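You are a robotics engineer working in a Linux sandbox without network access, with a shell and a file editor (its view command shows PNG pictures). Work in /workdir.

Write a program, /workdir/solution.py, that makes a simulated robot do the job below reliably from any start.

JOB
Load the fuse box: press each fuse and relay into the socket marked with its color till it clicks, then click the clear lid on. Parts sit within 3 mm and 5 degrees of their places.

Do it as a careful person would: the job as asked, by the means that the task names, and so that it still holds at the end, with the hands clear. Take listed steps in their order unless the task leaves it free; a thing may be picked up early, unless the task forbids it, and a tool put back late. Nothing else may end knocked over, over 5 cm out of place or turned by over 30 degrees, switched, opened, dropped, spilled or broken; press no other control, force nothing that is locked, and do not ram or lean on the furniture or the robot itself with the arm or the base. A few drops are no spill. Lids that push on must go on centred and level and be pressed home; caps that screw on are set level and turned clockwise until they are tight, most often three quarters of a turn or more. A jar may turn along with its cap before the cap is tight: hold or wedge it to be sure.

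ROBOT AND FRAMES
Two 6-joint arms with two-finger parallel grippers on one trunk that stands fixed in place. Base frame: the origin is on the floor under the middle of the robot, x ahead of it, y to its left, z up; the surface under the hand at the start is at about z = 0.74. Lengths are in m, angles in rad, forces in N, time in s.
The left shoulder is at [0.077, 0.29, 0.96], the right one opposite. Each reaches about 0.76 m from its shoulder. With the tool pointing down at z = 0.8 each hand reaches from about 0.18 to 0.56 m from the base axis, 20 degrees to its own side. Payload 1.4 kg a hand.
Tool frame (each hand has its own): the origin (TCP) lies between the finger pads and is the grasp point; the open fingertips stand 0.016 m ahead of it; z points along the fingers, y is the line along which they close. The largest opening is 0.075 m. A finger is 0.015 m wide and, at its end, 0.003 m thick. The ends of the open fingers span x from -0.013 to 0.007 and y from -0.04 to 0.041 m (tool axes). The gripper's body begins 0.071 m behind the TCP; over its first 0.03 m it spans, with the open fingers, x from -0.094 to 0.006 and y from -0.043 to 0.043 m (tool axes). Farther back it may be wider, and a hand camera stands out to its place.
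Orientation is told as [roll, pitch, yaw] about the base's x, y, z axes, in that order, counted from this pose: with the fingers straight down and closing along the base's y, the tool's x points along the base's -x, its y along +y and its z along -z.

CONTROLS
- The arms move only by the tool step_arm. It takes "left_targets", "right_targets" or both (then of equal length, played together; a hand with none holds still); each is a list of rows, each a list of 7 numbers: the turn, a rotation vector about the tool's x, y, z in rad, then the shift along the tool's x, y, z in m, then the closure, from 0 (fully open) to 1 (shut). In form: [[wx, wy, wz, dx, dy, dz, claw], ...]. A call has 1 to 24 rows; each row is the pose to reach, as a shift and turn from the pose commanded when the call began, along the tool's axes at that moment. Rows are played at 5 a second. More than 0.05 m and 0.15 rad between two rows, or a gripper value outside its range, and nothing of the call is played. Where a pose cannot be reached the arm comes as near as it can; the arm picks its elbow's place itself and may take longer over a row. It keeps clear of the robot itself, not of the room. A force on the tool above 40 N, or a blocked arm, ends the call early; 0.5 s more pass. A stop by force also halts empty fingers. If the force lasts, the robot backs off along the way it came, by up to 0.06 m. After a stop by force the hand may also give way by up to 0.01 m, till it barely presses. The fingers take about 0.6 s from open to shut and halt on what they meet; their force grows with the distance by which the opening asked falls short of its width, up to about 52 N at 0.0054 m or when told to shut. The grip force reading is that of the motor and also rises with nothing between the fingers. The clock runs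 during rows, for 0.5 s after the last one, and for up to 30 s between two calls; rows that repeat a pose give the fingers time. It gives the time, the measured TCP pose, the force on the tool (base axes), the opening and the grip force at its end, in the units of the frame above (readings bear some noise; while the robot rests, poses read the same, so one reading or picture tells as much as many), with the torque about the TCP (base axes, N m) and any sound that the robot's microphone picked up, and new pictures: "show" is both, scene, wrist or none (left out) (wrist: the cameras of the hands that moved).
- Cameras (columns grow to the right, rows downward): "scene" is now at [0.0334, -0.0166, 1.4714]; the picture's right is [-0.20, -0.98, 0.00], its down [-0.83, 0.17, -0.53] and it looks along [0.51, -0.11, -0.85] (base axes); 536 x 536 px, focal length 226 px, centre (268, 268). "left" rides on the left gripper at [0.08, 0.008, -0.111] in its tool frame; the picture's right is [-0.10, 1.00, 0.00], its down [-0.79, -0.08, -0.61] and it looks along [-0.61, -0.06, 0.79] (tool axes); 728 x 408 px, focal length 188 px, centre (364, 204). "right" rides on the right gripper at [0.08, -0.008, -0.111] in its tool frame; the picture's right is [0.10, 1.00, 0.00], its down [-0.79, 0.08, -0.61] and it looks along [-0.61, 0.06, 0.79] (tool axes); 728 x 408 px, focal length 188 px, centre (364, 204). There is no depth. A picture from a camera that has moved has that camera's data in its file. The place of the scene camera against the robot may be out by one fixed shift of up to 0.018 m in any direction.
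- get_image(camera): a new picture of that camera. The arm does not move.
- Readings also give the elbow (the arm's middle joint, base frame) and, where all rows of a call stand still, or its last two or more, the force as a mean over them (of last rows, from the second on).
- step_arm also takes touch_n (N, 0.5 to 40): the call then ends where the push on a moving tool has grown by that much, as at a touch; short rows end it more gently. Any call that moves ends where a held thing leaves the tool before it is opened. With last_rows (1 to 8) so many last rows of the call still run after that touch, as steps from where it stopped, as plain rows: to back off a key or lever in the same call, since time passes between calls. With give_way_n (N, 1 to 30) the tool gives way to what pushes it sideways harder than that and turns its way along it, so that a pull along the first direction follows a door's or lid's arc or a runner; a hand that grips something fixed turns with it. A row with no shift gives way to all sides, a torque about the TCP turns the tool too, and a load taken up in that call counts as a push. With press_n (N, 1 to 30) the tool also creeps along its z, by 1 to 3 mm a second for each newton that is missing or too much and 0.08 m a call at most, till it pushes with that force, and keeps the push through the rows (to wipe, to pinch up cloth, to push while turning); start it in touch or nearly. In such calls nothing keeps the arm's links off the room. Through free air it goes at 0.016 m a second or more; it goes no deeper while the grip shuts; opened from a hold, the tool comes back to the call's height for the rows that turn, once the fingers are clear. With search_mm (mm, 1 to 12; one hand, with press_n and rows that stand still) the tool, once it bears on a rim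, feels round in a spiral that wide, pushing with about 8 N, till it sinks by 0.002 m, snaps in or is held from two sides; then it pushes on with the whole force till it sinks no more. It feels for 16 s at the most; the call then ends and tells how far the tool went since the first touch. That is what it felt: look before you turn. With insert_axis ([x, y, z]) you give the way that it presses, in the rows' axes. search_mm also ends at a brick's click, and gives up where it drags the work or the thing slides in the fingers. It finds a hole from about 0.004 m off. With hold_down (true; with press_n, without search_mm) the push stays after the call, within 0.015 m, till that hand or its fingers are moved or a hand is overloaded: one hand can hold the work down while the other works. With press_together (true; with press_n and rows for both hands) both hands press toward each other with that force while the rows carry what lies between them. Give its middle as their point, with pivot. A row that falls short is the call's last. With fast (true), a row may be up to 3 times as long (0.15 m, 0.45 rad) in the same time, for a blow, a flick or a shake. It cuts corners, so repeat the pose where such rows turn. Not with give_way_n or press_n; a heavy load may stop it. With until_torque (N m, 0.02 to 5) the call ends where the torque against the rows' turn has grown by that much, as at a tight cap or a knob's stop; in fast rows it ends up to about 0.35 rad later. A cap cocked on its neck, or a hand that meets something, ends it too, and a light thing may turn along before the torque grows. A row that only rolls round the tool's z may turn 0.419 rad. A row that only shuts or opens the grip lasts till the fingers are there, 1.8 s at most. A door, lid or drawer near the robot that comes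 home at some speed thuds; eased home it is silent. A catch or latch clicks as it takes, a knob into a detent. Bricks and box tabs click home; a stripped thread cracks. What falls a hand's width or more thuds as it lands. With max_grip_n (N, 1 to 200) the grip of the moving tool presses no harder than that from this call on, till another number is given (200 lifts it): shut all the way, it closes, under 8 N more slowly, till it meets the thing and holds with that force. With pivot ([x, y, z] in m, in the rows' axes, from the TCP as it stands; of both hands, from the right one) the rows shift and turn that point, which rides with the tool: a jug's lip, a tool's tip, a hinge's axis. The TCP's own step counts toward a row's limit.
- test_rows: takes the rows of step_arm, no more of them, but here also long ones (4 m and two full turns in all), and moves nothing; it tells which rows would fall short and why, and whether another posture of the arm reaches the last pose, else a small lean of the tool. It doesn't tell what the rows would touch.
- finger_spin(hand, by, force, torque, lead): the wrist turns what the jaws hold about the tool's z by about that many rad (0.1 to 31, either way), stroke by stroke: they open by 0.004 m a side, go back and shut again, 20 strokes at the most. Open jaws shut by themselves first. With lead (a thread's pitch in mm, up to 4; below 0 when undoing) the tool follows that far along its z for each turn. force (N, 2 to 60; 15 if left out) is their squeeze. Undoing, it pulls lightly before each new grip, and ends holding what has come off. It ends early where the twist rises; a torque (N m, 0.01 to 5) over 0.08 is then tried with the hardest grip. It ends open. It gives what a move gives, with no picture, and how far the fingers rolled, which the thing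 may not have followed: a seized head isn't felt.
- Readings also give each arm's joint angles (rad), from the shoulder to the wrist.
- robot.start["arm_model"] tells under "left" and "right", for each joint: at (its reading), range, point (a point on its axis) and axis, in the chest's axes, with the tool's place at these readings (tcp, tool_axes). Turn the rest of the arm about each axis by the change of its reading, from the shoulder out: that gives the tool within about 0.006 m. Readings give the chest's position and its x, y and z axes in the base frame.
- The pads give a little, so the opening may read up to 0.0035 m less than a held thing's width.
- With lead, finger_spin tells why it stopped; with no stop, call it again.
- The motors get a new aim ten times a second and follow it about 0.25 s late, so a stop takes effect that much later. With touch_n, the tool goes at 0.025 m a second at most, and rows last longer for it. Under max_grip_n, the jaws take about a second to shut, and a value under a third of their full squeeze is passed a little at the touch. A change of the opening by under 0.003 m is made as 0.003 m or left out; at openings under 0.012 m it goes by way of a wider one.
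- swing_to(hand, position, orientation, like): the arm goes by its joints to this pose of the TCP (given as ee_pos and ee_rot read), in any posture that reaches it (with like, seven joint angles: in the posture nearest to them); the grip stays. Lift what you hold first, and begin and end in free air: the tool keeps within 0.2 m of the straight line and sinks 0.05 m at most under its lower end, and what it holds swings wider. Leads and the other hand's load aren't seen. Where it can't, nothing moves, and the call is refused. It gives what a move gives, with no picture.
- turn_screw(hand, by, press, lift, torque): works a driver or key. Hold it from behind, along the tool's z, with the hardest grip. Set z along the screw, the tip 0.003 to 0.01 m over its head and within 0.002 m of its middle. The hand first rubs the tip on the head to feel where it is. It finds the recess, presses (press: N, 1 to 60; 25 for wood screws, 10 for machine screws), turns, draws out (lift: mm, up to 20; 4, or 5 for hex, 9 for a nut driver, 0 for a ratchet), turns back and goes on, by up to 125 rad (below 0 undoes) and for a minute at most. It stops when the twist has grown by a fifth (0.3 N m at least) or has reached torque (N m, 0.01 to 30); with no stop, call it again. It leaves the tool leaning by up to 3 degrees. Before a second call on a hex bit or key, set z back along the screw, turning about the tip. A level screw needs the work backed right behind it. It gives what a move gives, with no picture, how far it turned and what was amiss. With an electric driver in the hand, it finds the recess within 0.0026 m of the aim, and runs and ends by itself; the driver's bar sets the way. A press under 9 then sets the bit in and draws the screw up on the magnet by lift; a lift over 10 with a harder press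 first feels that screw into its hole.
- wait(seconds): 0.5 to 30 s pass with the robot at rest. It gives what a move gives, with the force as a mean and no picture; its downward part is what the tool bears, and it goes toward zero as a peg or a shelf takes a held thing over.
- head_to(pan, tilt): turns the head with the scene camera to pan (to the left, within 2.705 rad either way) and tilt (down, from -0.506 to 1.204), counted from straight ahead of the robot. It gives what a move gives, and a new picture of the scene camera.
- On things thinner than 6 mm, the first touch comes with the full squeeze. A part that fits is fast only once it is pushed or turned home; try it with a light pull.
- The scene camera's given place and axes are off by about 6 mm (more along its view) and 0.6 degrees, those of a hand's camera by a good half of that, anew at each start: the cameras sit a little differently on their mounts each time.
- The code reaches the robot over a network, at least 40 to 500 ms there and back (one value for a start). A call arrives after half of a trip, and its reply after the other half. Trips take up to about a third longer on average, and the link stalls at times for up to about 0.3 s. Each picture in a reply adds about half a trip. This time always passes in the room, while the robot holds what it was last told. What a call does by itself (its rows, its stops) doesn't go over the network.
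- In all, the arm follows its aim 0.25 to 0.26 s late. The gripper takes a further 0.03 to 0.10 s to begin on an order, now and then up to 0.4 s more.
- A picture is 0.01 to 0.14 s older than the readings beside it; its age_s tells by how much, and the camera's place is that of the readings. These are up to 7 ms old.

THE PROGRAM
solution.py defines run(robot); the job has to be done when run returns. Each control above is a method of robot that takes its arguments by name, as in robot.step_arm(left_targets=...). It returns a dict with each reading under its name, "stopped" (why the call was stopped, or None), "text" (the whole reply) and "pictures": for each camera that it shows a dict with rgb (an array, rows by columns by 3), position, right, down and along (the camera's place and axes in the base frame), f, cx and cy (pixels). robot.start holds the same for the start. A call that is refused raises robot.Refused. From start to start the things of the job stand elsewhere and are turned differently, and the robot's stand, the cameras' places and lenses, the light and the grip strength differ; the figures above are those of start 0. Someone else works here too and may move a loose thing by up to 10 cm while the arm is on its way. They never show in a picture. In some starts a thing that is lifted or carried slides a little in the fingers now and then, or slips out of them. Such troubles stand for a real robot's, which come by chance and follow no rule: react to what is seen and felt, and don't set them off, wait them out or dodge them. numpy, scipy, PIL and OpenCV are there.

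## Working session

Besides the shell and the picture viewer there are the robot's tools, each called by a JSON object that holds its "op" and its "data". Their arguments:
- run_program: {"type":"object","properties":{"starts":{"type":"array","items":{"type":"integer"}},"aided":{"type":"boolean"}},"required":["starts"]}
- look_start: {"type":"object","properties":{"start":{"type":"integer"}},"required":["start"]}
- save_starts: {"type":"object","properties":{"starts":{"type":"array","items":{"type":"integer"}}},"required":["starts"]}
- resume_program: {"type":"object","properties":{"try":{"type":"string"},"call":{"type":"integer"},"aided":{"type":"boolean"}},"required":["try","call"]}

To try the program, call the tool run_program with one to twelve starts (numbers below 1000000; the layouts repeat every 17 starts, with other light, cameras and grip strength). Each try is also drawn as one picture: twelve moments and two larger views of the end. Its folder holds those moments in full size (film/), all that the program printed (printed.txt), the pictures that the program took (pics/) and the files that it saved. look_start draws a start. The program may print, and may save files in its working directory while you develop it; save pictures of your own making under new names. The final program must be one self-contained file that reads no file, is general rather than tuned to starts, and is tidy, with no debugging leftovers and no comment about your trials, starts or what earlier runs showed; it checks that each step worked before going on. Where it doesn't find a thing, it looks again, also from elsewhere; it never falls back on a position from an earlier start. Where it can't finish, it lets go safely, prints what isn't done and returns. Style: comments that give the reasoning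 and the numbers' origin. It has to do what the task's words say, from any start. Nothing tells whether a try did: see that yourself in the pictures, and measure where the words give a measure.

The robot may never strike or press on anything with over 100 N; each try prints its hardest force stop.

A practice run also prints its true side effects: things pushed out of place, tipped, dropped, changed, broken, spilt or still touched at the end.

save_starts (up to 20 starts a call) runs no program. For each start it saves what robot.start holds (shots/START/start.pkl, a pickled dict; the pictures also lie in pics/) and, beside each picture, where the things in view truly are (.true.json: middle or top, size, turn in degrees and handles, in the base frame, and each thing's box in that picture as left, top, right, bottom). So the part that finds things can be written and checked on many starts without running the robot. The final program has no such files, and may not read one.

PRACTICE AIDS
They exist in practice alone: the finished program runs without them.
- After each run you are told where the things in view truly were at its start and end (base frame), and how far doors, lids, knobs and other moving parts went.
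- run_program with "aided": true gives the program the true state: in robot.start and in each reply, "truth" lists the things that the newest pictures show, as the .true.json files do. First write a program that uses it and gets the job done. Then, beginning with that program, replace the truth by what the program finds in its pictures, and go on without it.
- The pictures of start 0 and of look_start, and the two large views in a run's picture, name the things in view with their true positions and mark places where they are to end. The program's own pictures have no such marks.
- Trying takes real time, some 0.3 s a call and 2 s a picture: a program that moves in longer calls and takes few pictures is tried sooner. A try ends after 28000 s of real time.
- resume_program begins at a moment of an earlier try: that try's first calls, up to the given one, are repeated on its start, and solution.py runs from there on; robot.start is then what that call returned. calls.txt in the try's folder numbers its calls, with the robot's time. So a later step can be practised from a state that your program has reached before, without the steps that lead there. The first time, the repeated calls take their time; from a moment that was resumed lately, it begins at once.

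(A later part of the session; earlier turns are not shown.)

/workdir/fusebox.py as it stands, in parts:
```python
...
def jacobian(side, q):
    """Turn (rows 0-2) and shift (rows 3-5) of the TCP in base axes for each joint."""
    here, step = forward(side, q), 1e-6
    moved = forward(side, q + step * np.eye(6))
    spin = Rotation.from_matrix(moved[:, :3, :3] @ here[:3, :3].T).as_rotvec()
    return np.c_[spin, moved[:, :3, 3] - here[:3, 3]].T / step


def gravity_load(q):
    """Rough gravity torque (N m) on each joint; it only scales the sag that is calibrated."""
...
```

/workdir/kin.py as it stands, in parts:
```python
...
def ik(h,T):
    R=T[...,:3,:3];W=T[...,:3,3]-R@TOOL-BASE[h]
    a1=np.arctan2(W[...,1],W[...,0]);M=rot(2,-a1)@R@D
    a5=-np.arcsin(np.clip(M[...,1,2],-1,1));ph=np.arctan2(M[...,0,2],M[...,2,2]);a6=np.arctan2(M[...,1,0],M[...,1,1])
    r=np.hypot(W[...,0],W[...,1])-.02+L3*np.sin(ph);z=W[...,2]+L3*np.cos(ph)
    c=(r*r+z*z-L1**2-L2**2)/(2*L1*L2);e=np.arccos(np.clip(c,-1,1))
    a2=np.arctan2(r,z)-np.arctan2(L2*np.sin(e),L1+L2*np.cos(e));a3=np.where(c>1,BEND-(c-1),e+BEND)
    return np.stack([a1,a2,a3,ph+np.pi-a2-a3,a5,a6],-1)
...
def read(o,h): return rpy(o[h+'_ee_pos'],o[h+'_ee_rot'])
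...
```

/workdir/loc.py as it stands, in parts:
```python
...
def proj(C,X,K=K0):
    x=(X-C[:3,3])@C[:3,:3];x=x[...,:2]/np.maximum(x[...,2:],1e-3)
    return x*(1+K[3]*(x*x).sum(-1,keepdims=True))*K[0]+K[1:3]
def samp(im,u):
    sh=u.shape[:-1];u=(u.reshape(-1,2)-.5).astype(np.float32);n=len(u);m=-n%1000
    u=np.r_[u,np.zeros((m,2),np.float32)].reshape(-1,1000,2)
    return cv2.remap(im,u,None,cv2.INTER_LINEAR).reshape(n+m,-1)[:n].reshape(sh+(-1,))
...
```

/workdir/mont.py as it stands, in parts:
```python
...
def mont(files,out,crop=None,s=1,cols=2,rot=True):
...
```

```bash
cd /workdir; cat kin.py; cat loc.py; cat /tmp/g.py; cat mont.py
```

```text
import numpy as np
from scipy.spatial.transform import Rotation as Rot
D=np.diag([-1.,1,-1])
BASE={'left':np.array([.06,.3,.96]),'right':np.array([.06,-.3,.96])}
L1=.264; L2=np.hypot(.245,.06); BEND=np.arctan2(.06,.245); L3=.074; TOOL=np.array([.044,0,.1663])
LO=np.array([-2.58,-1.536,.24,-1.536,-1.536,-2.059]); HI=np.array([2.58,2.059,3.054,1.536,1.536,2.059])
def rot(axis,a):
    a=np.asarray(a,float); c,s=np.cos(a),np.sin(a); R=np.zeros(a.shape+(3,3))
    i,j=(axis+1)%3,(axis+2)%3
    R[...,axis,axis]=1;R[...,i,i]=c;R[...,j,j]=c;R[...,i,j]=-s;R[...,j,i]=s
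    return R
def pose(R,p):
    R=np.asarray(R,float);p=np.asarray(p,float)
    T=np.zeros(np.broadcast_shapes(R.shape[:-2],p.shape[:-1])+(4,4));T[...,:3,:3]=R;T[...,:3,3]=p;T[...,3,3]=1
    return T
def inv(T):
    Rt=np.swapaxes(T[...,:3,:3],-1,-2)
    return pose(Rt,-(Rt@T[...,:3,3:])[...,0])
def fk(h,q):
    q=np.asarray(q,float);a1,a2,a3,a4,a5,a6=np.moveaxis(q,-1,0)
    f=a2+a3-BEND;ph=a2+a3+a4-np.pi
    r=.02+L1*np.sin(a2)+L2*np.sin(f)-L3*np.sin(ph);z=L1*np.cos(a2)+L2*np.cos(f)-L3*np.cos(ph)
    R=rot(2,a1)@rot(1,ph)@rot(0,a5)@rot(2,a6)@D
    return pose(R,BASE[h]+np.stack([r*np.cos(a1),r*np.sin(a1),z],-1)+R@TOOL)
def ik(h,T):
    R=T[...,:3,:3];W=T[...,:3,3]-R@TOOL-BASE[h]
    a1=np.arctan2(W[...,1],W[...,0]);M=rot(2,-a1)@R@D
    a5=-np.arcsin(np.clip(M[...,1,2],-1,1));ph=np.arctan2(M[...,0,2],M[...,2,2]);a6=np.arctan2(M[...,1,0],M[...,1,1])
    r=np.hypot(W[...,0],W[...,1])-.02+L3*np.sin(ph);z=W[...,2]+L3*np.cos(ph)
    c=(r*r+z*z-L1**2-L2**2)/(2*L1*L2);e=np.arccos(np.clip(c,-1,1))
    a2=np.arctan2(r,z)-np.arctan2(L2*np.sin(e),L1+L2*np.cos(e));a3=np.where(c>1,BEND-(c-1),e+BEND)
    return np.stack([a1,a2,a3,ph+np.pi-a2-a3,a5,a6],-1)
def margin(q): return np.minimum(q-LO,HI-q).min(-1)
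def rpy(p,r): return pose(Rot.from_euler('xyz',r).as_matrix()@D,p)
def read(o,h): return rpy(o[h+'_ee_pos'],o[h+'_ee_rot'])
def to_rpy(T): return Rot.from_matrix(T[:3,:3]@D).as_euler('xyz')
def campose(p): 
    R=np.c_[p['right'],p['down'],p['along']];u,_,v=np.linalg.svd(R)
    return pose(u@v,p['position'])
def vec(T): return np.r_[Rot.from_matrix(T[:3,:3]).as_rotvec(),T[:3,3]]
def unvec(v): return pose(Rot.from_rotvec(v[:3]).as_matrix(),v[3:6])
class Arm:
    def __init__(s,robot,h,log):
        s.r=robot;s.h=h;s.log=log;s.claw=0.
        T=read(robot.start,h)
        s.last=robot.swing_to(hand=h,position=list(T[:3,3]),orientation=list(to_rpy(T)));s.cmd=T
    def play(s,poses,claw=None,**kw):
        if claw is not None: s.claw=claw
        o=None
        for i in range(0,len(poses),24):
            ch=poses[i:i+24];rows=[[float(x) for x in vec(inv(s.cmd)@T)]+[s.claw] for T in ch]
            o=s.r.step_arm(**{s.h+'_targets':rows},**kw);s.cmd=ch[-1];s.last=o
            s.log.append(dict(h=s.h,path=ch,o=o))
            if o['stopped'] or 'out of reach' in o['text']:
                print('STOP',[l[:200] for l in o['text'].split('\n') if 'stopped' in l or 'out of reach' in l])
                s.sync(read(o,s.h))
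                break
        return o
    def sync(s,T):
        try: s.last=s.r.swing_to(hand=s.h,position=list(T[:3,3]),orientation=list(to_rpy(T)));s.cmd=T
        except s.r.Refused as e: print('sync refused',e);s.cmd=T
    def goq(s,q,hold=0,speed=1,**kw):
        q0=ik(s.h,s.cmd);n=1
        assert margin(q)>0,q
        while True:
            P=fk(s.h,q0+np.linspace(0,1,n+1)[:,None]*(q-q0))
            d=np.array([vec(inv(P[i])@P[i+1]) for i in range(n)])
            if np.linalg.norm(d[:,:3],axis=1).max()<.14*speed and np.linalg.norm(d[:,3:],axis=1).max()<.045*speed: break
            n+=1
        return s.play(list(P[1:])+[P[-1]]*hold,**kw)
    def go(s,T,**kw): return s.goq(ik(s.h,T),**kw)
    def look(s,cam=None):
        o=s.r.get_image(camera=cam or s.h);s.log.append(dict(h=s.h,pic=o,o=s.last,cmd=s.cmd));return o
from kin import *
import cv2
from scipy.optimize import least_squares
from scipy import ndimage as ndi
LAB=np.array([[215,175,25],[35,140,60],[215,85,20],[215,35,35],[60,110,235],[130,75,50],[245,245,240],[160,70,215],[150,150,155],[40,190,175],[240,110,170]],float)
G0=dict(pitch=.027,w=.0235,l0=-.0520,l1=-.0354,f0=.0027,f1=.0504,fw=.0366,rp=.070,i0=.0163,i1=.0468,iw=.0303)
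def rect_edges(x0,x1,y0,y1,n,sign,col):
    out=[]
    for t in (np.arange(n)+.5)/n*.8+.1:
        out+=[(x0,y0+t*(y1-y0),sign,0,col),(x1,y0+t*(y1-y0),-sign,0,col),(x0+t*(x1-x0),y0,0,sign,col),(x0+t*(x1-x0),y1,0,-sign,col)]
    return out
def edges(g):
    e=[]
    for i in range(8):
        y=(3.5-i)*g['pitch'];e+=rect_edges(g['l0'],g['l1'],y-g['w']/2,y+g['w']/2,4,1,i)
    for k in range(3):
        y=(1-k)*g['rp'];e+=rect_edges(g['f0'],g['f1'],y-g['fw']/2,y+g['fw']/2,7,1,8+k)
        e+=rect_edges(g['i0'],g['i1'],y-g['iw']/2,y+g['iw']/2,7,-1,8+k)
    e=np.array(e);z=np.zeros(len(e))
    return np.c_[e[:,:2],z],np.c_[e[:,2:4],z],e[:,4].astype(int)
K0=np.array([188.5,364,204,0.])
def proj(C,X,K=K0):
    x=(X-C[:3,3])@C[:3,:3];x=x[...,:2]/np.maximum(x[...,2:],1e-3)
    return x*(1+K[3]*(x*x).sum(-1,keepdims=True))*K[0]+K[1:3]
def samp(im,u):
    sh=u.shape[:-1];u=(u.reshape(-1,2)-.5).astype(np.float32);n=len(u);m=-n%1000
    u=np.r_[u,np.zeros((m,2),np.float32)].reshape(-1,1000,2)
    return cv2.remap(im,u,None,cv2.INTER_LINEAR).reshape(n+m,-1)[:n].reshape(sh+(-1,))
def measure(im,C,X,N,col,L):
    u=proj(C,X);t=proj(C,X+1e-4*np.cross(N,[0,0,1]))-u;t/=np.linalg.norm(t,axis=1,keepdims=True)
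    n=np.c_[-t[:,1],t[:,0]];n*=np.sign(((proj(C,X+1e-4*N)-u)*n).sum(1))[:,None]
    s=np.arange(-L-1,L+1.01,.25);P=samp(im,u[:,None]+s[:,None]*n[:,None])
    d=LAB[col]-50;d=d/np.linalg.norm(d,axis=1,keepdims=True)
    v=(P*d[:,None]).sum(-1);g=ndi.gaussian_filter1d(v,2.,axis=1,order=1)*4
    k=np.clip((g*np.exp(-.5*(s/L)**2)).argmax(1),1,len(s)-2);i=np.arange(len(u))
    k=np.clip(np.where(g[i,k+1]>g[i,k],k+1,np.where(g[i,k-1]>g[i,k],k-1,k)),1,len(s)-2)
    a,b,c=g[i,k-1],g[i,k],g[i,k+1];off=s[k]+.25*np.clip(.5*(a-c)/np.minimum(a-2*b+c,-1e-6),-1,1)
    ok=(b>8)&(abs(off)<L)&(u[:,0]>4)&(u[:,0]<724)&(u[:,1]>4)&(u[:,1]<404)
    return u+off[:,None]*n,n,ok
def coarse(im,C):
    rng=np.random.default_rng(0);P=[];c=[]
    for i in range(8):
        for dx,dy in [(-.0055,-.009),(.0055,-.009),(-.0055,.009),(.0055,.009),(-.006,0),(.006,0)]: P.append([-.0424+dx,(3.5-i)*.026+dy,0]);c.append(LAB[i])
        for dx in (-.03,-.018,-.006): P.append([dx,(3.5-i)*.026-.006,0]);c.append([60,60,60])
    for k in range(3):
        for dx,dy in [(.003,0),(.0145,0),(.009,.015),(.009,-.015),(.03,.0157),(.03,-.0157),(.0465,0)]: P.append([dx,(1-k)*.067+dy,0]);c.append(LAB[8+k])
        for dx,dy in [(.03,0),(.03,.026),(.03,-.026)]: P.append([dx,(1-k)*.067+dy,0]);c.append([60,60,60])
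    P=np.array(P)*1.0385;c=np.array(c,float);c-=c.mean(0);c/=np.linalg.norm(c)
    b=cv2.GaussianBlur(im,(0,0),1.2);best=np.zeros(6);sd=np.r_[[.06]*3,[.008]*3]
    Pc=(P-C[:3,3])@C[:3,:3]
    for it in range(9):
        V=best+rng.normal(size=(12000 if it==0 else 800,6))*sd;V[0]=best
        x=(Pc[None]-V[:,None,3:])@Rot.from_rotvec(V[:,:3]).as_matrix()
        v=samp(b,x[...,:2]/x[...,2:]*188.5+[364,204]);v-=v.mean(1,keepdims=True)
        sc=(v*c).sum((1,2))/(np.linalg.norm(v,axis=(1,2))+1e-6);best=V[sc.argmax()];sd=sd*(.35 if it==0 else .75)
    return C@unvec(best),sc.max()
def locate(rgb,C,g=G0):
    im=rgb.astype(np.float32);C,sc=coarse(im,C);X,N,col=edges(g)
    for L in (3,2,1.5,1.5):
        m,n,ok=measure(im,C,X,N,col,L)
        r=least_squares(lambda v:((proj(C@unvec(v),X[ok])-m[ok])*n[ok]).sum(1),np.zeros(6),loss='cauchy',f_scale=.3,x_scale=[1,1,1,.1,.1,.1]);C=C@unvec(r.x)
    inl=abs(r.fun)<.7;ok[ok]=inl
    return C,sc,(m,n,ok),r.fun[inl].std()
import sys;sys.path.insert(0,'/workdir')
from loc import *;import pickle
np.set_printoptions(precision=1,suppress=True,linewidth=200)
out=pickle.load(open('/tmp/loc.pkl','rb'))
X0=edges(G0)[0]
def grav(q):
    # potential of rough link masses
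    def U(q):
        a2,a3,a4=q[...,1],q[...,2],q[...,3];z1=L1*np.cos(a2);z2=z1+L2*np.cos(a2+a3-BEND);T=fk('right',q)
        zg=(T@[-.035,0,-.11,1])[...,2]
        return 9.81*(1.4*z1/2+1.0*(z1+z2)/2+.45*z2+.9*zg)
    return np.stack([(U(q+d*1e-5)-U(q-d*1e-5))/2e-5 for d in np.eye(6)],-1)
for s in (0,2,9):
  for h in BASE:
    o=[e for e in out if e['s']==s and e['h']==h and e['m'][2].sum()>170]
    Q=np.array([ik(h,e['T']) for e in o]);Qc=np.array([ik(h,e['cmd']) for e in o]);tau=grav(Q);sg=np.sign(Qc-Q)
    off=np.array([.505,o[0]['py'],.795]);M0=inv(o[0]['T'])@pose(o[0]['C0'][:3,:3],o[0]['C0'][:3,3]+off)
    def cams(v):
        q=Q+v[:6]+v[6:12]*tau+v[12:18]*sg+v[24:30]*np.tanh(tau/.1)
        C=fk(h,q)@M0@unvec(v[18:24]);C[:,:3,3]-=off+v[30:33];return C
    def res(v,pri):
        C=cams(v);return np.concatenate([((proj(c,X0[e['m'][2]])-e['m'][0][e['m'][2]])*e['m'][1][e['m'][2]]).sum(1)[::2] for c,e in zip(C,o)]+[v/pri])
    for name,pri in [('offs',[.05]*6+[1e-7]*12+[.01]*6+[1e-7]*6+[1e-3]*3),('+sag',[.05]*6+[.02]*6+[1e-7]*6+[.01]*6+[1e-7]*6+[1e-3]*3),('+play',[.05]*6+[.02]*6+[.02]*6+[.01]*6+[.02]*6+[1e-3]*3)]:
        pri=np.array(pri);r=least_squares(res,np.zeros(33),args=(pri,),x_scale=pri,loss='soft_l1');C=cams(r.x)
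        d=np.array([vec(inv(c@inv(M0))@e['C']@inv(M0)) for c,e in zip(C,o)])
        print(s,h,name,'px %.2f'%r.fun.std(),'rot mrad',np.median(abs(d[:,:3]),0)*1.5e3,'mm',np.median(abs(d[:,3:]),0)*1.5e3)
    v=r.x*1000;print('    off',v[:6],'sag',v[6:12],'\n    dir',v[12:18],'gravsign',v[24:30],'cam',v[18:24],v[30:])
import sys, cv2, numpy as np
def mont(files,out,crop=None,s=1,cols=2,rot=True):
    ims=[]
    for f in files:
        a=cv2.imread(f) if isinstance(f,str) else f[:,:,::-1]
        if crop: a=a[crop[1]:crop[3],crop[0]:crop[2]]
        if rot: a=a[::-1,::-1]
        ims.append(cv2.resize(a,None,fx=s,fy=s,interpolation=cv2.INTER_CUBIC))
    while len(ims)%cols: ims.append(ims[0]*0)
    cv2.imwrite(out,np.vstack([np.hstack(ims[i:i+cols]) for i in range(0,len(ims),cols)]))
```

View /workdir/start0/pics/000_scene.png

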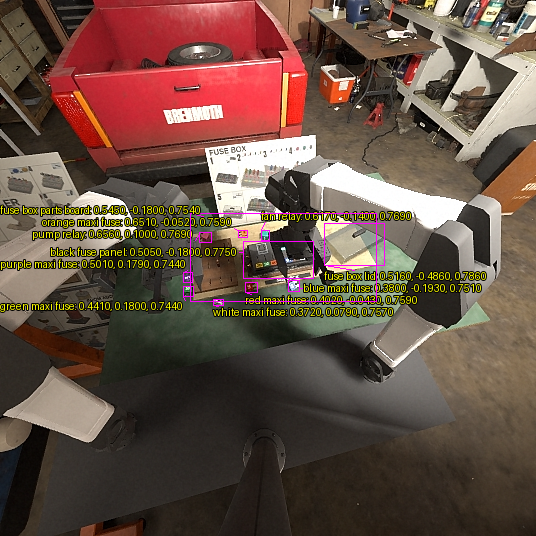

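```bash
cd /workdir; ls -t v | head -50; ls runs; ls runs/004_start0 runs/004_start0/pics | head -70; cat shots/0/pics/*scene*.true.json | head -c 3000
```

```text
a.png
b.png
c.png
002_start1
003_start0
004_start0
004_start2
004_start9
005_start0
006_start1
007_start1
008_start9
runs/004_start0:
calls.txt
film
film.png
log.pkl
pics
printed.txt
solution.py

runs/004_start0/pics:
000_left.json
000_left.png
000_right.json
000_right.png
000_scene.json
000_scene.png
006_right.json
006_right.png
008_right.json
008_right.png
011_right.json
011_right.png
013_right.json
013_right.png
015_right.json
015_right.png
018_right.json
018_right.png
020_right.json
020_right.png
022_right.json
022_right.png
024_right.json
024_right.png
027_right.json
027_right.png
029_right.json
029_right.png
032_right.json
032_right.png
034_right.json
034_right.png
037_right.json
037_right.png
039_right.json
039_right.png
042_right.json
042_right.png
044_right.json
044_right.png
046_right.json
046_right.png
049_right.json
049_right.png
051_right.json
051_right.png
053_right.json
053_right.png
056_right.json
056_right.png
060_left.json
060_left.png
062_left.json
062_left.png
065_left.json
065_left.png
067_left.json
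067_left.png
070_left.json
070_left.png
{"time_s": 0.0, "things": [{"name": "yellow maxi fuse", "centre": [0.632, 0.178, 0.744], "size": [0.009, 0.029, 0.034], "yaw": -154.0, "tilt": 90, "foot_top_z": [0.74, 0.749]}, {"name": "green maxi fuse", "centre": [0.441, 0.18, 0.744], "size": [0.009, 0.029, 0.034], "yaw": 172.0, "tilt": 90, "foot_top_z": [0.74, 0.749], "box": [183, 286, 193, 296]}, {"name": "orange maxi fuse", "centre": [0.651, -0.052, 0.759], "size": [0.009, 0.029, 0.034], "yaw": 92.0, "tilt": 90, "foot_top_z": [0.755, 0.764], "box": [238, 230, 247, 237]}, {"name": "red maxi fuse", "centre": [0.402, -0.043, 0.759], "size": [0.009, 0.029, 0.034], "yaw": -167.0, "tilt": 90, "foot_top_z": [0.755, 0.764], "box": [245, 282, 257, 292]}, {"name": "blue maxi fuse", "centre": [0.38, -0.193, 0.751], "size": [0.009, 0.029, 0.034], "yaw": -164.0, "tilt": 90, "foot_top_z": [0.74, 0.763], "box": [288, 280, 299, 291]}, {"name": "brown maxi fuse", "centre": [0.515, 0.058, 0.774], "size": [0.009, 0.029, 0.034], "yaw": -90.0, "tilt": 0, "foot_top_z": [0.757, 0.791]}, {"name": "white maxi fuse", "centre": [0.372, 0.079, 0.757], "size": [0.009, 0.029, 0.034], "yaw": 154.0, "tilt": 180, "foot_top_z": [0.74, 0.774], "box": [213, 299, 223, 305]}, {"name": "purple maxi fuse", "centre": [0.501, 0.179, 0.744], "size": [0.009, 0.029, 0.034], "yaw": 3.0, "tilt": 90, "foot_top_z": [0.74, 0.749], "box": [183, 272, 192, 282]}, {"name": "horn relay", "centre": [0.597, 0.21, 0.754], "size": [0.028, 0.028, 0.037], "yaw": 96.0, "tilt": 90, "foot_top_z": [0.74, 0.768]}, {"name": "fan relay", "centre": [0.617, -0.14, 0.769], "size": [0.028, 0.028, 0.037], "yaw": -25.0, "tilt": 90, "foot_top_z": [0.755, 0.783], "box": [261, 230, 269, 240]}, {"name": "pump relay", "centre": [0.656, 0.1, 0.769], "size":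 [0.028, 0.028, 0.037], "yaw": 68.0, "tilt": 90, "foot_top_z": [0.755, 0.783], "box": [199, 232, 211, 242]}, {"name": "fuse box lid", "centre": [0.516, -0.486, 0.786], "size": [0.242, 0.118, 0.062], "yaw": 109.0, "tilt": 0, "foot_top_z": [0.755, 0.817], "box": [324, 223, 384, 265]}, {"name": "black fuse panel", "centre": [0.505, -0.18, 0.775], "size": [0.28, 0.132, 0.04], "yaw": -90.0, "tilt": 0, "foot_top_z": [0.755, 0.795], "box": [243, 241, 313, 278]}, {"name": "fuse box parts board", "centre": [0.545, -0.18, 0.754], "size": [0.68, 0.3, 0.029], "yaw": -90.0, "tilt": 0, "foot_top_z": [0.74, 0.769], "box": [190, 213, 376, 301]}]}
```

```bash
cd /workdir; cat solution.py; python3 - <<'P'
import pickle
s=pickle.load(open('shots/0/start.pkl','rb'))
print(s.keys()); print(s['text'][:1500]); print(s['arm_model']['left'])
P
```

```text
import sys,pickle; sys.path.insert(0,'/workdir')
from kin import *
from scipy.optimize import minimize
np.set_printoptions(precision=3,suppress=True,linewidth=200)
def run(robot):
    log=[];rng=np.random.default_rng(0)
    a=Arm(robot,'right',log);b=Arm(robot,'left',log)
    M=inv(read(robot.start,'right'))@campose(robot.start['pictures']['right'])
    TL=rpy([.42,.10,.93],[0,-.1,0]);b.go(TL,hold=2)
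    def view(TL,d):
        tgt=(TL@[-.02,0,-.035,1])[:3];want=tgt+TL[:3,:3]@d
        Q=rng.uniform(LO+.1,HI-.1,(60000,6));Q[:,0]=rng.uniform(0,1,60000);T=fk('right',Q)
        def cost(Q):
            T=fk('right',Q);C=T@M;x=(inv(C)@np.r_[tgt,1]);u=x[...,:2]/abs(x[...,2:3])*188.5
            return ((C[...,:3,3]-want)**2).sum(-1)*1e4+((u[...,0])/40)**2+((u[...,1]+95)/15)**2+(x[...,2]<0)*1e3+np.maximum(0,.9-T[...,2,3])*300+np.maximum(0,.1-margin(Q))*300
        r=min((minimize(cost,q) for q in Q[np.argsort(cost(Q))[:4]]),key=lambda r:r.fun);print(r.fun,r.x,fk('right',r.x)[:3,3]);return r.x
    q=view(TL,[0,-.21,0]);q1=q.copy();q1[0]-=.3;a.goq(q1);a.goq(q,hold=2);a.look()
    b.go(TL,hold=4,claw=1);a.look()
    TL2=TL@pose(rot(2,-np.pi/2),[0,0,0]);TL2[:3,3]+=(TL@[-.02,0,0,1]-TL2@[-.02,0,0,1])[:3]
    a.goq(q1);b.go(TL2,hold=2,claw=0.);a.goq(q,hold=2);a.look();b.go(TL2,hold=4,claw=.6);a.look()
    a.goq(q1)
    # hand-over closeness
    P=np.array([.45,.0,.95])
    RA=rot(0,-.8)@rot(2,-np.pi/2)@D   # closing along x, pointing to -y and down
    RB=rot(0,.8)@D
    b.go(pose(RA,P),hold=2,claw=.6)
    S=pose(RB,P-RB[:,2]*.12);print(ik('right',S),ik('right',pose(RB,P)));a.go(S,hold=2,claw=.65)
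    rows=[[0,0,0,0,0,.006*(i+1),.65] for i in range(22)]
    print(robot.test_rows(right_targets=rows)['text'])
    o=a.play([S@pose(np.eye(3),[0,0,.006*(i+1)]) for i in range(17)],touch_n=8);print(o['right_ee_pos'],o['left_ee_pos'])
    a.look();b.look();a.look('scene')
    pickle.dump(log,open('log.pkl','wb'))
dict_keys(['stopped', 'text', 't', 'left_ee_pos', 'left_ee_rot', 'left_force', 'left_ft_torque', 'left_width', 'left_grip_force', 'left_joint angles', 'left_elbow', 'right_ee_pos', 'right_ee_rot', 'right_force', 'right_ft_torque', 'right_width', 'right_grip_force', 'right_joint angles', 'right_elbow', 'chest position', 'chest axes', 'head pan, tilt', 'pictures', 'arm_model'])
t: 0.0
left_ee_pos: [0.3114, 0.1261, 0.9854]
left_ee_rot: [0.003, -0.013, -0.002]
left_force: [0.3, 0.7, 0.4]
left_ft_torque: [0.0, -0.03, 0.02]
left_width: 0.075
left_grip_force: 0.1
left_joint angles: [0.538, 0.264, 0.0, 1.501, 1.368, 1.58, 0.536]
left_elbow: [0.136, 0.2539, 1.2151]
right_ee_pos: [0.2915, -0.1624, 0.9851]
right_ee_rot: [0.017, -0.007, 0.0]
right_force: [0.1, -0.5, -0.1]
right_ft_torque: [0.0, -0.05, 0.02]
right_width: 0.075
right_grip_force: 0.0
right_joint angles: [0.456, 0.124, 0.0, 1.672, 1.332, 1.559, 0.456]
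right_elbow: [0.107, -0.2768, 1.222]
chest position: [0.0001, -0.0, 0.9601]
chest axes: [[1.0, -0.0002, 0.0], [0.0002, 1.0, 0.0], [0.0, 0.0, 1.0]]
head pan, tilt: [-0.206, 1.018]
{'at': [0.53721, 0.26424, 0.0, 1.50151, 1.36781, 1.58005, 0.53564], 'range': [[-2.58309, 3.01942], [-1.53589, 2.05949], [0.0, 0.0], [0.03491, 3.05433], [-1.53589, 1.53589], [0.03491, 3.10669], [-2.05949, 2.05949]], 'point': [[0.06, 0.3, -0.0409], [0.0772, 0.2897, 0.0], [0.0772, 0.2897, 0.0], [0.1364, 0.2545, 0.2548], [0.3529, 0.1255, 0.2662], [0.3874, 0.105, 0.1925], [0.3538, 0.1254, 0.1569]], 'axis': [[0.0, 0.0, -1.0], [0.5117, 0.8592, 0.0], [0.0, 0.0, 0.0], [0.5117, 0.8592, 0.0], [0.5117, 0.8592, 0.0], [0.8591, -0.5117, 0.0079], [-0.0115, -0.0039, 0.9999]], 'slides': [False, False, False, False, False, False, False], 'tcp': [0.3114, 0.126, 0.0254], 'tool_axes': [[-0.9999, 0.0014, -0.0115], [0.0014, 1.0, 0.0039], [0.0115, 0.0039, -0.9999]]}
```

```bash
cd /workdir; python3 - <<'P'
from mont import mont
import glob
f=sorted(glob.glob('runs/004_start0/pics/*right.png'))[1:]+sorted(glob.glob('runs/004_start0/pics/*left.png'))[1:]
mont([f[i] for i in (0,5,10,20,26,36)],'v/a.png',cols=2)
P
```

```text
(no output)
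```

View /workdir/v/a.png

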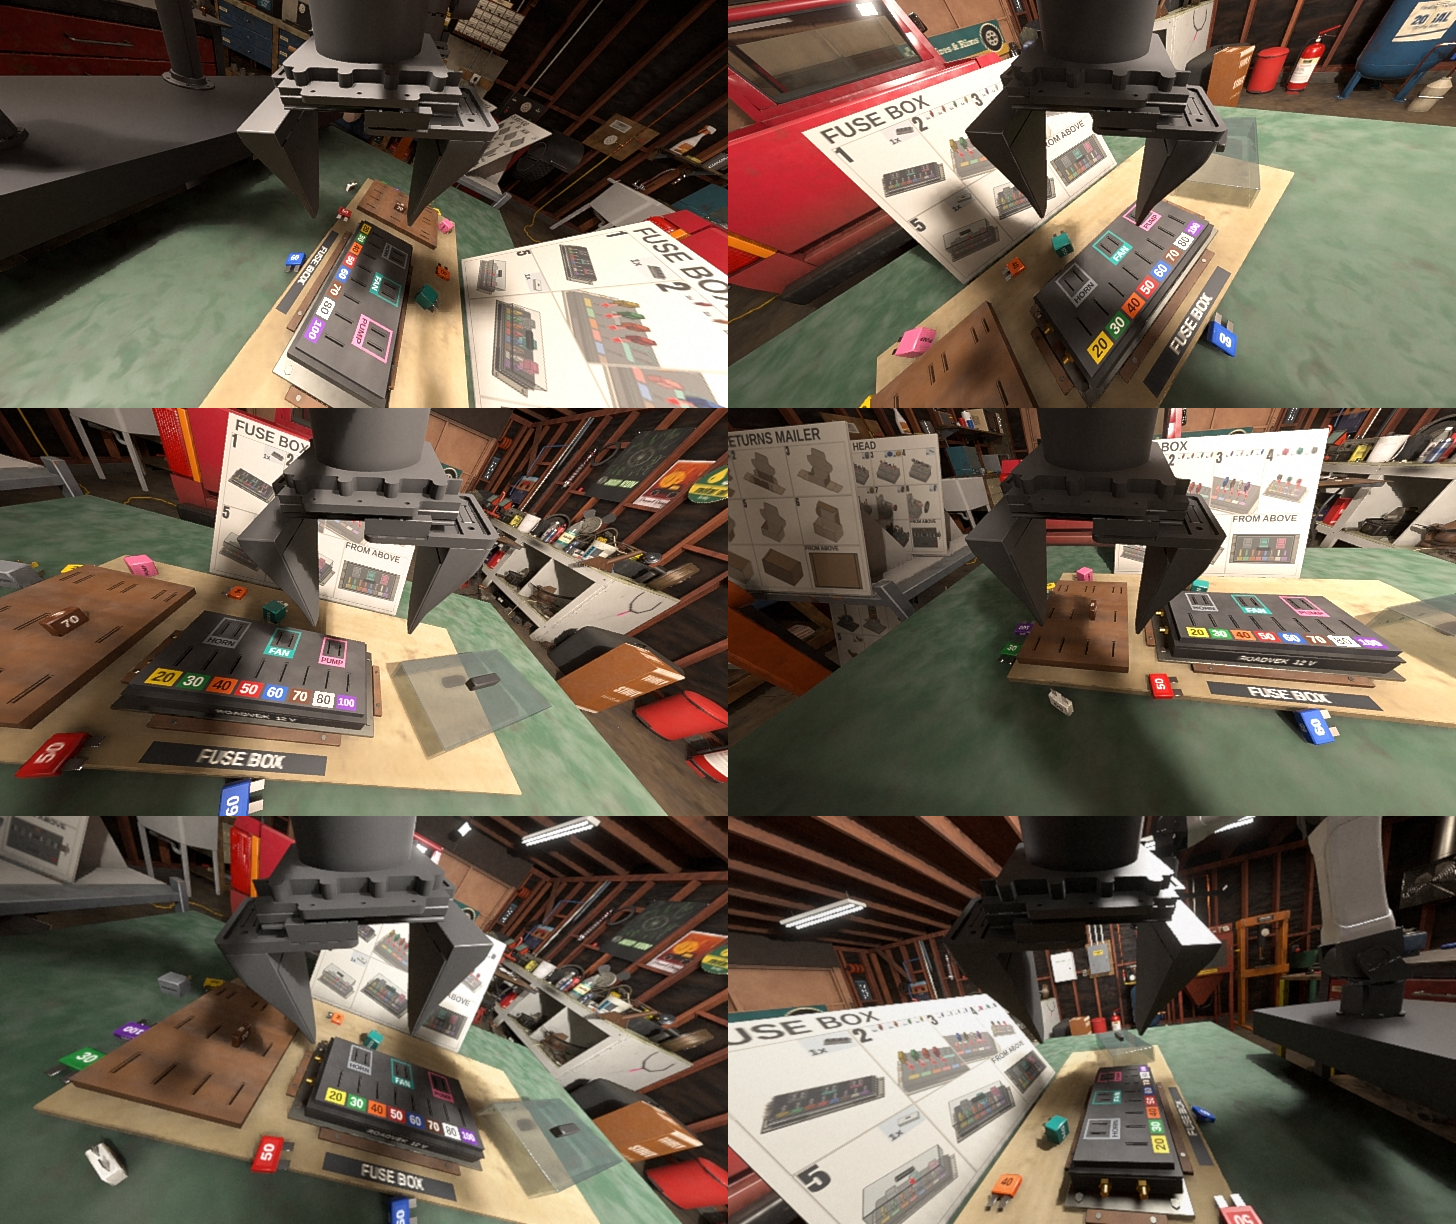

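```bash
cd /workdir; cat > /tmp/h.py <<'P'
import sys;sys.path.insert(0,'/workdir')
import fusebox as F, pickle, numpy as np
from kin import *
np.set_printoptions(precision=3,suppress=True,linewidth=200)
for s in (0,2,9):
    log=pickle.load(open(f'runs/004_start{s}/log.pkl','rb'))
    for h in ('left','right'):
        E=[e for e in log if e['h']==h and 'pic' in e]
        Q=np.array([ik(h,read(e['o'],h)) for e in E]);Qc=np.array([ik(h,e['cmd']) for e in E])
        tau=np.array([F.jacobian(h,q).T@np.r_[e['o'][h+'_ft_torque'],e['o'][h+'_force']] for q,e in zip(Q,E)])
        d=Qc-Q
        print(s,h,'kp',np.array([np.polyfit(d[:,j],tau[:,j],1)[0] for j in range(6)]),'corr',np.array([np.corrcoef(d[:,j],tau[:,j])[0,1] for j in range(6)]),'|tau|',np.median(abs(tau),0))
        if s==0 and h=='right':
            print(np.c_[d*1000,tau,F.gravity_load(Q)].round(2))
    del log
P
python3 /tmp/h.py; python3 -c "
import pickle;o=pickle.load(open('/tmp/loc.pkl','rb'));print(o[0].keys())"
```

```text
0 left kp [-30.94    5.651 -51.514  37.96    0.614  -4.423] corr [-0.279  0.227 -0.78   0.559  0.047 -0.294] |tau| [0.341 0.392 0.754 0.584 0.065 0.053]
0 right kp [ -3.602  17.293 -55.761  37.627   0.015  -8.144] corr [-0.072  0.729 -0.73   0.614  0.001 -0.552] |tau| [0.184 0.25  0.85  0.6   0.09  0.067]
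[[ -6.03   9.81   6.64  -8.2   10.67  11.04  -0.04  -0.23   0.08   0.19  -0.02  -0.06   0.    -6.04  -4.94  -0.38   0.05   0.03]
 [  3.89  16.31 -14.25   9.67   9.78  -6.15   0.16   0.19   0.8    0.63  -0.02   0.04   0.    -9.23  -4.74  -0.2    0.19  -0.03]
 [ -1.06 -14.8   12.5  -16.57 -11.31 -11.36  -0.21  -0.02  -0.61  -0.37  -0.13  -0.02   0.    -6.83  -4.86  -0.7    0.13  -0.05]
 [  8.53  11.66  -7.12   7.53   6.71  -3.42   0.41   0.14   0.41   0.25   0.12  -0.01   0.    -6.86  -4.68  -0.54   0.14  -0.03]
 [  5.27 -17.8    6.71  16.9  -13.68   4.82  -0.16  -0.02  -0.46  -0.42  -0.04   0.06   0.    -3.85  -5.12  -0.59   0.07   0.01]
 [  5.33  17.42 -18.88  15.12 -13.33  -5.86  -0.14   0.45   1.09   0.83  -0.06   0.16   0.    -9.17  -4.86  -0.28   0.08  -0.02]
 [  1.3   -5.03  -1.57  15.93  10.68   3.96   0.22  -0.44  -0.99  -0.73   0.16  -0.16   0.    -8.49  -4.63  -0.05   0.11  -0.01]
 [  7.55  30.78 -42.56  12.16 -12.58  -8.15  -0.24   0.43   1.58   1.49  -0.03   0.28   0.    -9.7   -4.73  -0.15  -0.14  -0.01]
 [ -7.46 -10.62  -2.63   0.71  13.63  10.96  -0.19  -0.24  -0.79  -0.56  -0.12  -0.11   0.    -6.74  -4.67  -0.22  -0.04  -0.01]
 [ -3.72 -11.48   9.1  -11.12  10.62   8.24   0.4   -0.12  -0.61  -0.41   0.18  -0.05   0.    -4.72  -4.91  -0.4    0.01   0.02]
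 [ -1.89  12.6  -11.39  11.86  -7.62  -5.78  -0.24   0.41   1.03   0.74  -0.01   0.06   0.    -8.74  -4.71  -0.14  -0.13   0.02]
 [ -4.33  18.1  -11.99  12.84  10.03  10.48   0.09   0.25   0.73   0.57  -0.07  -0.1    0.    -9.55  -4.49   0.05   0.2   -0.02]
 [  5.78  -8.68  -1.21  -8.75  -8.99  -9.3   -0.15  -0.56  -1.06  -0.67  -0.01   0.01   0.    -8.04  -4.81  -0.24   0.04  -0.01]
 [ -1.02  -5.4    3.86 -11.29   7.79  -9.9    0.17   0.25  -0.06  -0.16   0.01  -0.07   0.    -4.19  -4.77  -0.39   0.24  -0.03]
 [  6.11  10.07  -6.85  -6.74   8.04   2.01  -0.21   0.3    0.6    0.3   -0.14  -0.07   0.    -4.72  -4.66  -0.41   0.19   0.  ]
 [  2.14  15.74 -14.28  14.87  -9.42  -9.43  -0.08   0.39   0.9    0.54   0.15   0.09   0.    -8.18  -4.38  -0.07  -0.31   0.03]
 [ -0.62 -19.28  10.49  -8.93   6.96   3.8    0.29  -0.21  -1.06  -0.8    0.11  -0.07   0.    -6.54  -4.84  -0.37   0.05  -0.01]
 [  1.76  13.2   -5.87   6.97 -10.78  -9.64  -0.04   0.69   1.46   1.25  -0.03   0.23   0.   -10.01  -4.92  -0.38  -0.02  -0.01]
 [  2.29  -8.42   2.65 -19.01  -9.83  10.57   0.33  -0.28  -1.4   -1.09   0.12  -0.15   0.    -7.48  -4.93  -0.36  -0.15   0.  ]
 [ -0.01  17.91 -14.37  13.96   7.76   4.01   0.11   0.49   1.23   1.04  -0.12   0.02   0.    -9.66  -4.56   0.     0.16  -0.03]
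 [ -0.36  -0.99 -12.48  -5.63  -9.64  -6.12   0.39  -0.09  -0.24  -0.19   0.16  -0.01   0.    -9.89  -4.78  -0.24   0.    -0.01]
 [ -5.28  -7.27  -1.13  -8.75  -4.43  -5.5    0.03  -0.24  -1.06  -0.79   0.03  -0.13   0.    -6.86  -4.9   -0.39  -0.03  -0.02]]
2 left kp [-25.335  13.409 -56.881  45.037   0.051  -5.364] corr [-0.29   0.677 -0.75   0.734  0.004 -0.486] |tau| [0.21  0.229 0.664 0.555 0.064 0.073]
2 right kp [-38.094  21.726 -69.002  34.756   5.172  -4.394] corr [-0.474  0.634 -0.793  0.522  0.404 -0.296] |tau| [0.109 0.308 0.813 0.646 0.057 0.101]
9 left kp [-15.807  10.308 -34.831  29.194  -2.305  -5.97 ] corr [-0.13   0.482 -0.514  0.461 -0.173 -0.352] |tau| [0.347 0.3   0.852 0.62  0.084 0.086]
9 right kp [  5.238  21.86  -56.991  22.192   0.666  -8.506] corr [ 0.093  0.655 -0.62   0.324  0.1   -0.462] |tau| [0.141 0.343 0.819 0.624 0.056 0.095]
dict_keys(['s', 'h', 'py', 'C0', 'C', 'sc', 'm', 'sd', 'rgb', 'T', 'cmd'])
```

```bash
cd /workdir; cat > /tmp/r.py <<'P'
import sys;sys.path.insert(0,'/workdir')
from loc import *;import pickle
out=pickle.load(open('/tmp/loc.pkl','rb'))
def rect(e,z,x0,x1,y0,y1,s):
    X,Y=np.meshgrid(np.arange(x1,x0,-s),np.arange(y1,y0,-s),indexing='ij')
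    P=np.stack([X,Y,0*X+z],-1);u=proj(e['C'],P);ok=(((P-e['C'][:3,3])@e['C'][:3,2])>0.02)&(u[...,0]>0)&(u[...,0]<728)&(u[...,1]>0)&(u[...,1]<408)&((u[...,1]<190)|(abs(u[...,0]-364)>170))
    im=samp(e['rgb'],u).astype(np.float32);im[~ok]=np.nan;return im
import warnings;warnings.simplefilter('ignore')
ims=[]
for z in (-.04,-.026):
    o=[e for e in out if e['s']==2 and e['m'][2].sum()>170]
    a=np.nanmedian(np.array([rect(e,z,-.15,.25,-.4,.4,.00067).astype(np.float16) for e in o]),0);ims.append(np.nan_to_num(a).astype(np.uint8))
cv2.imwrite('v/a.png',np.vstack(ims)[:,:,::-1])
P
python3 /tmp/r.py
```

```text
(no output)
```

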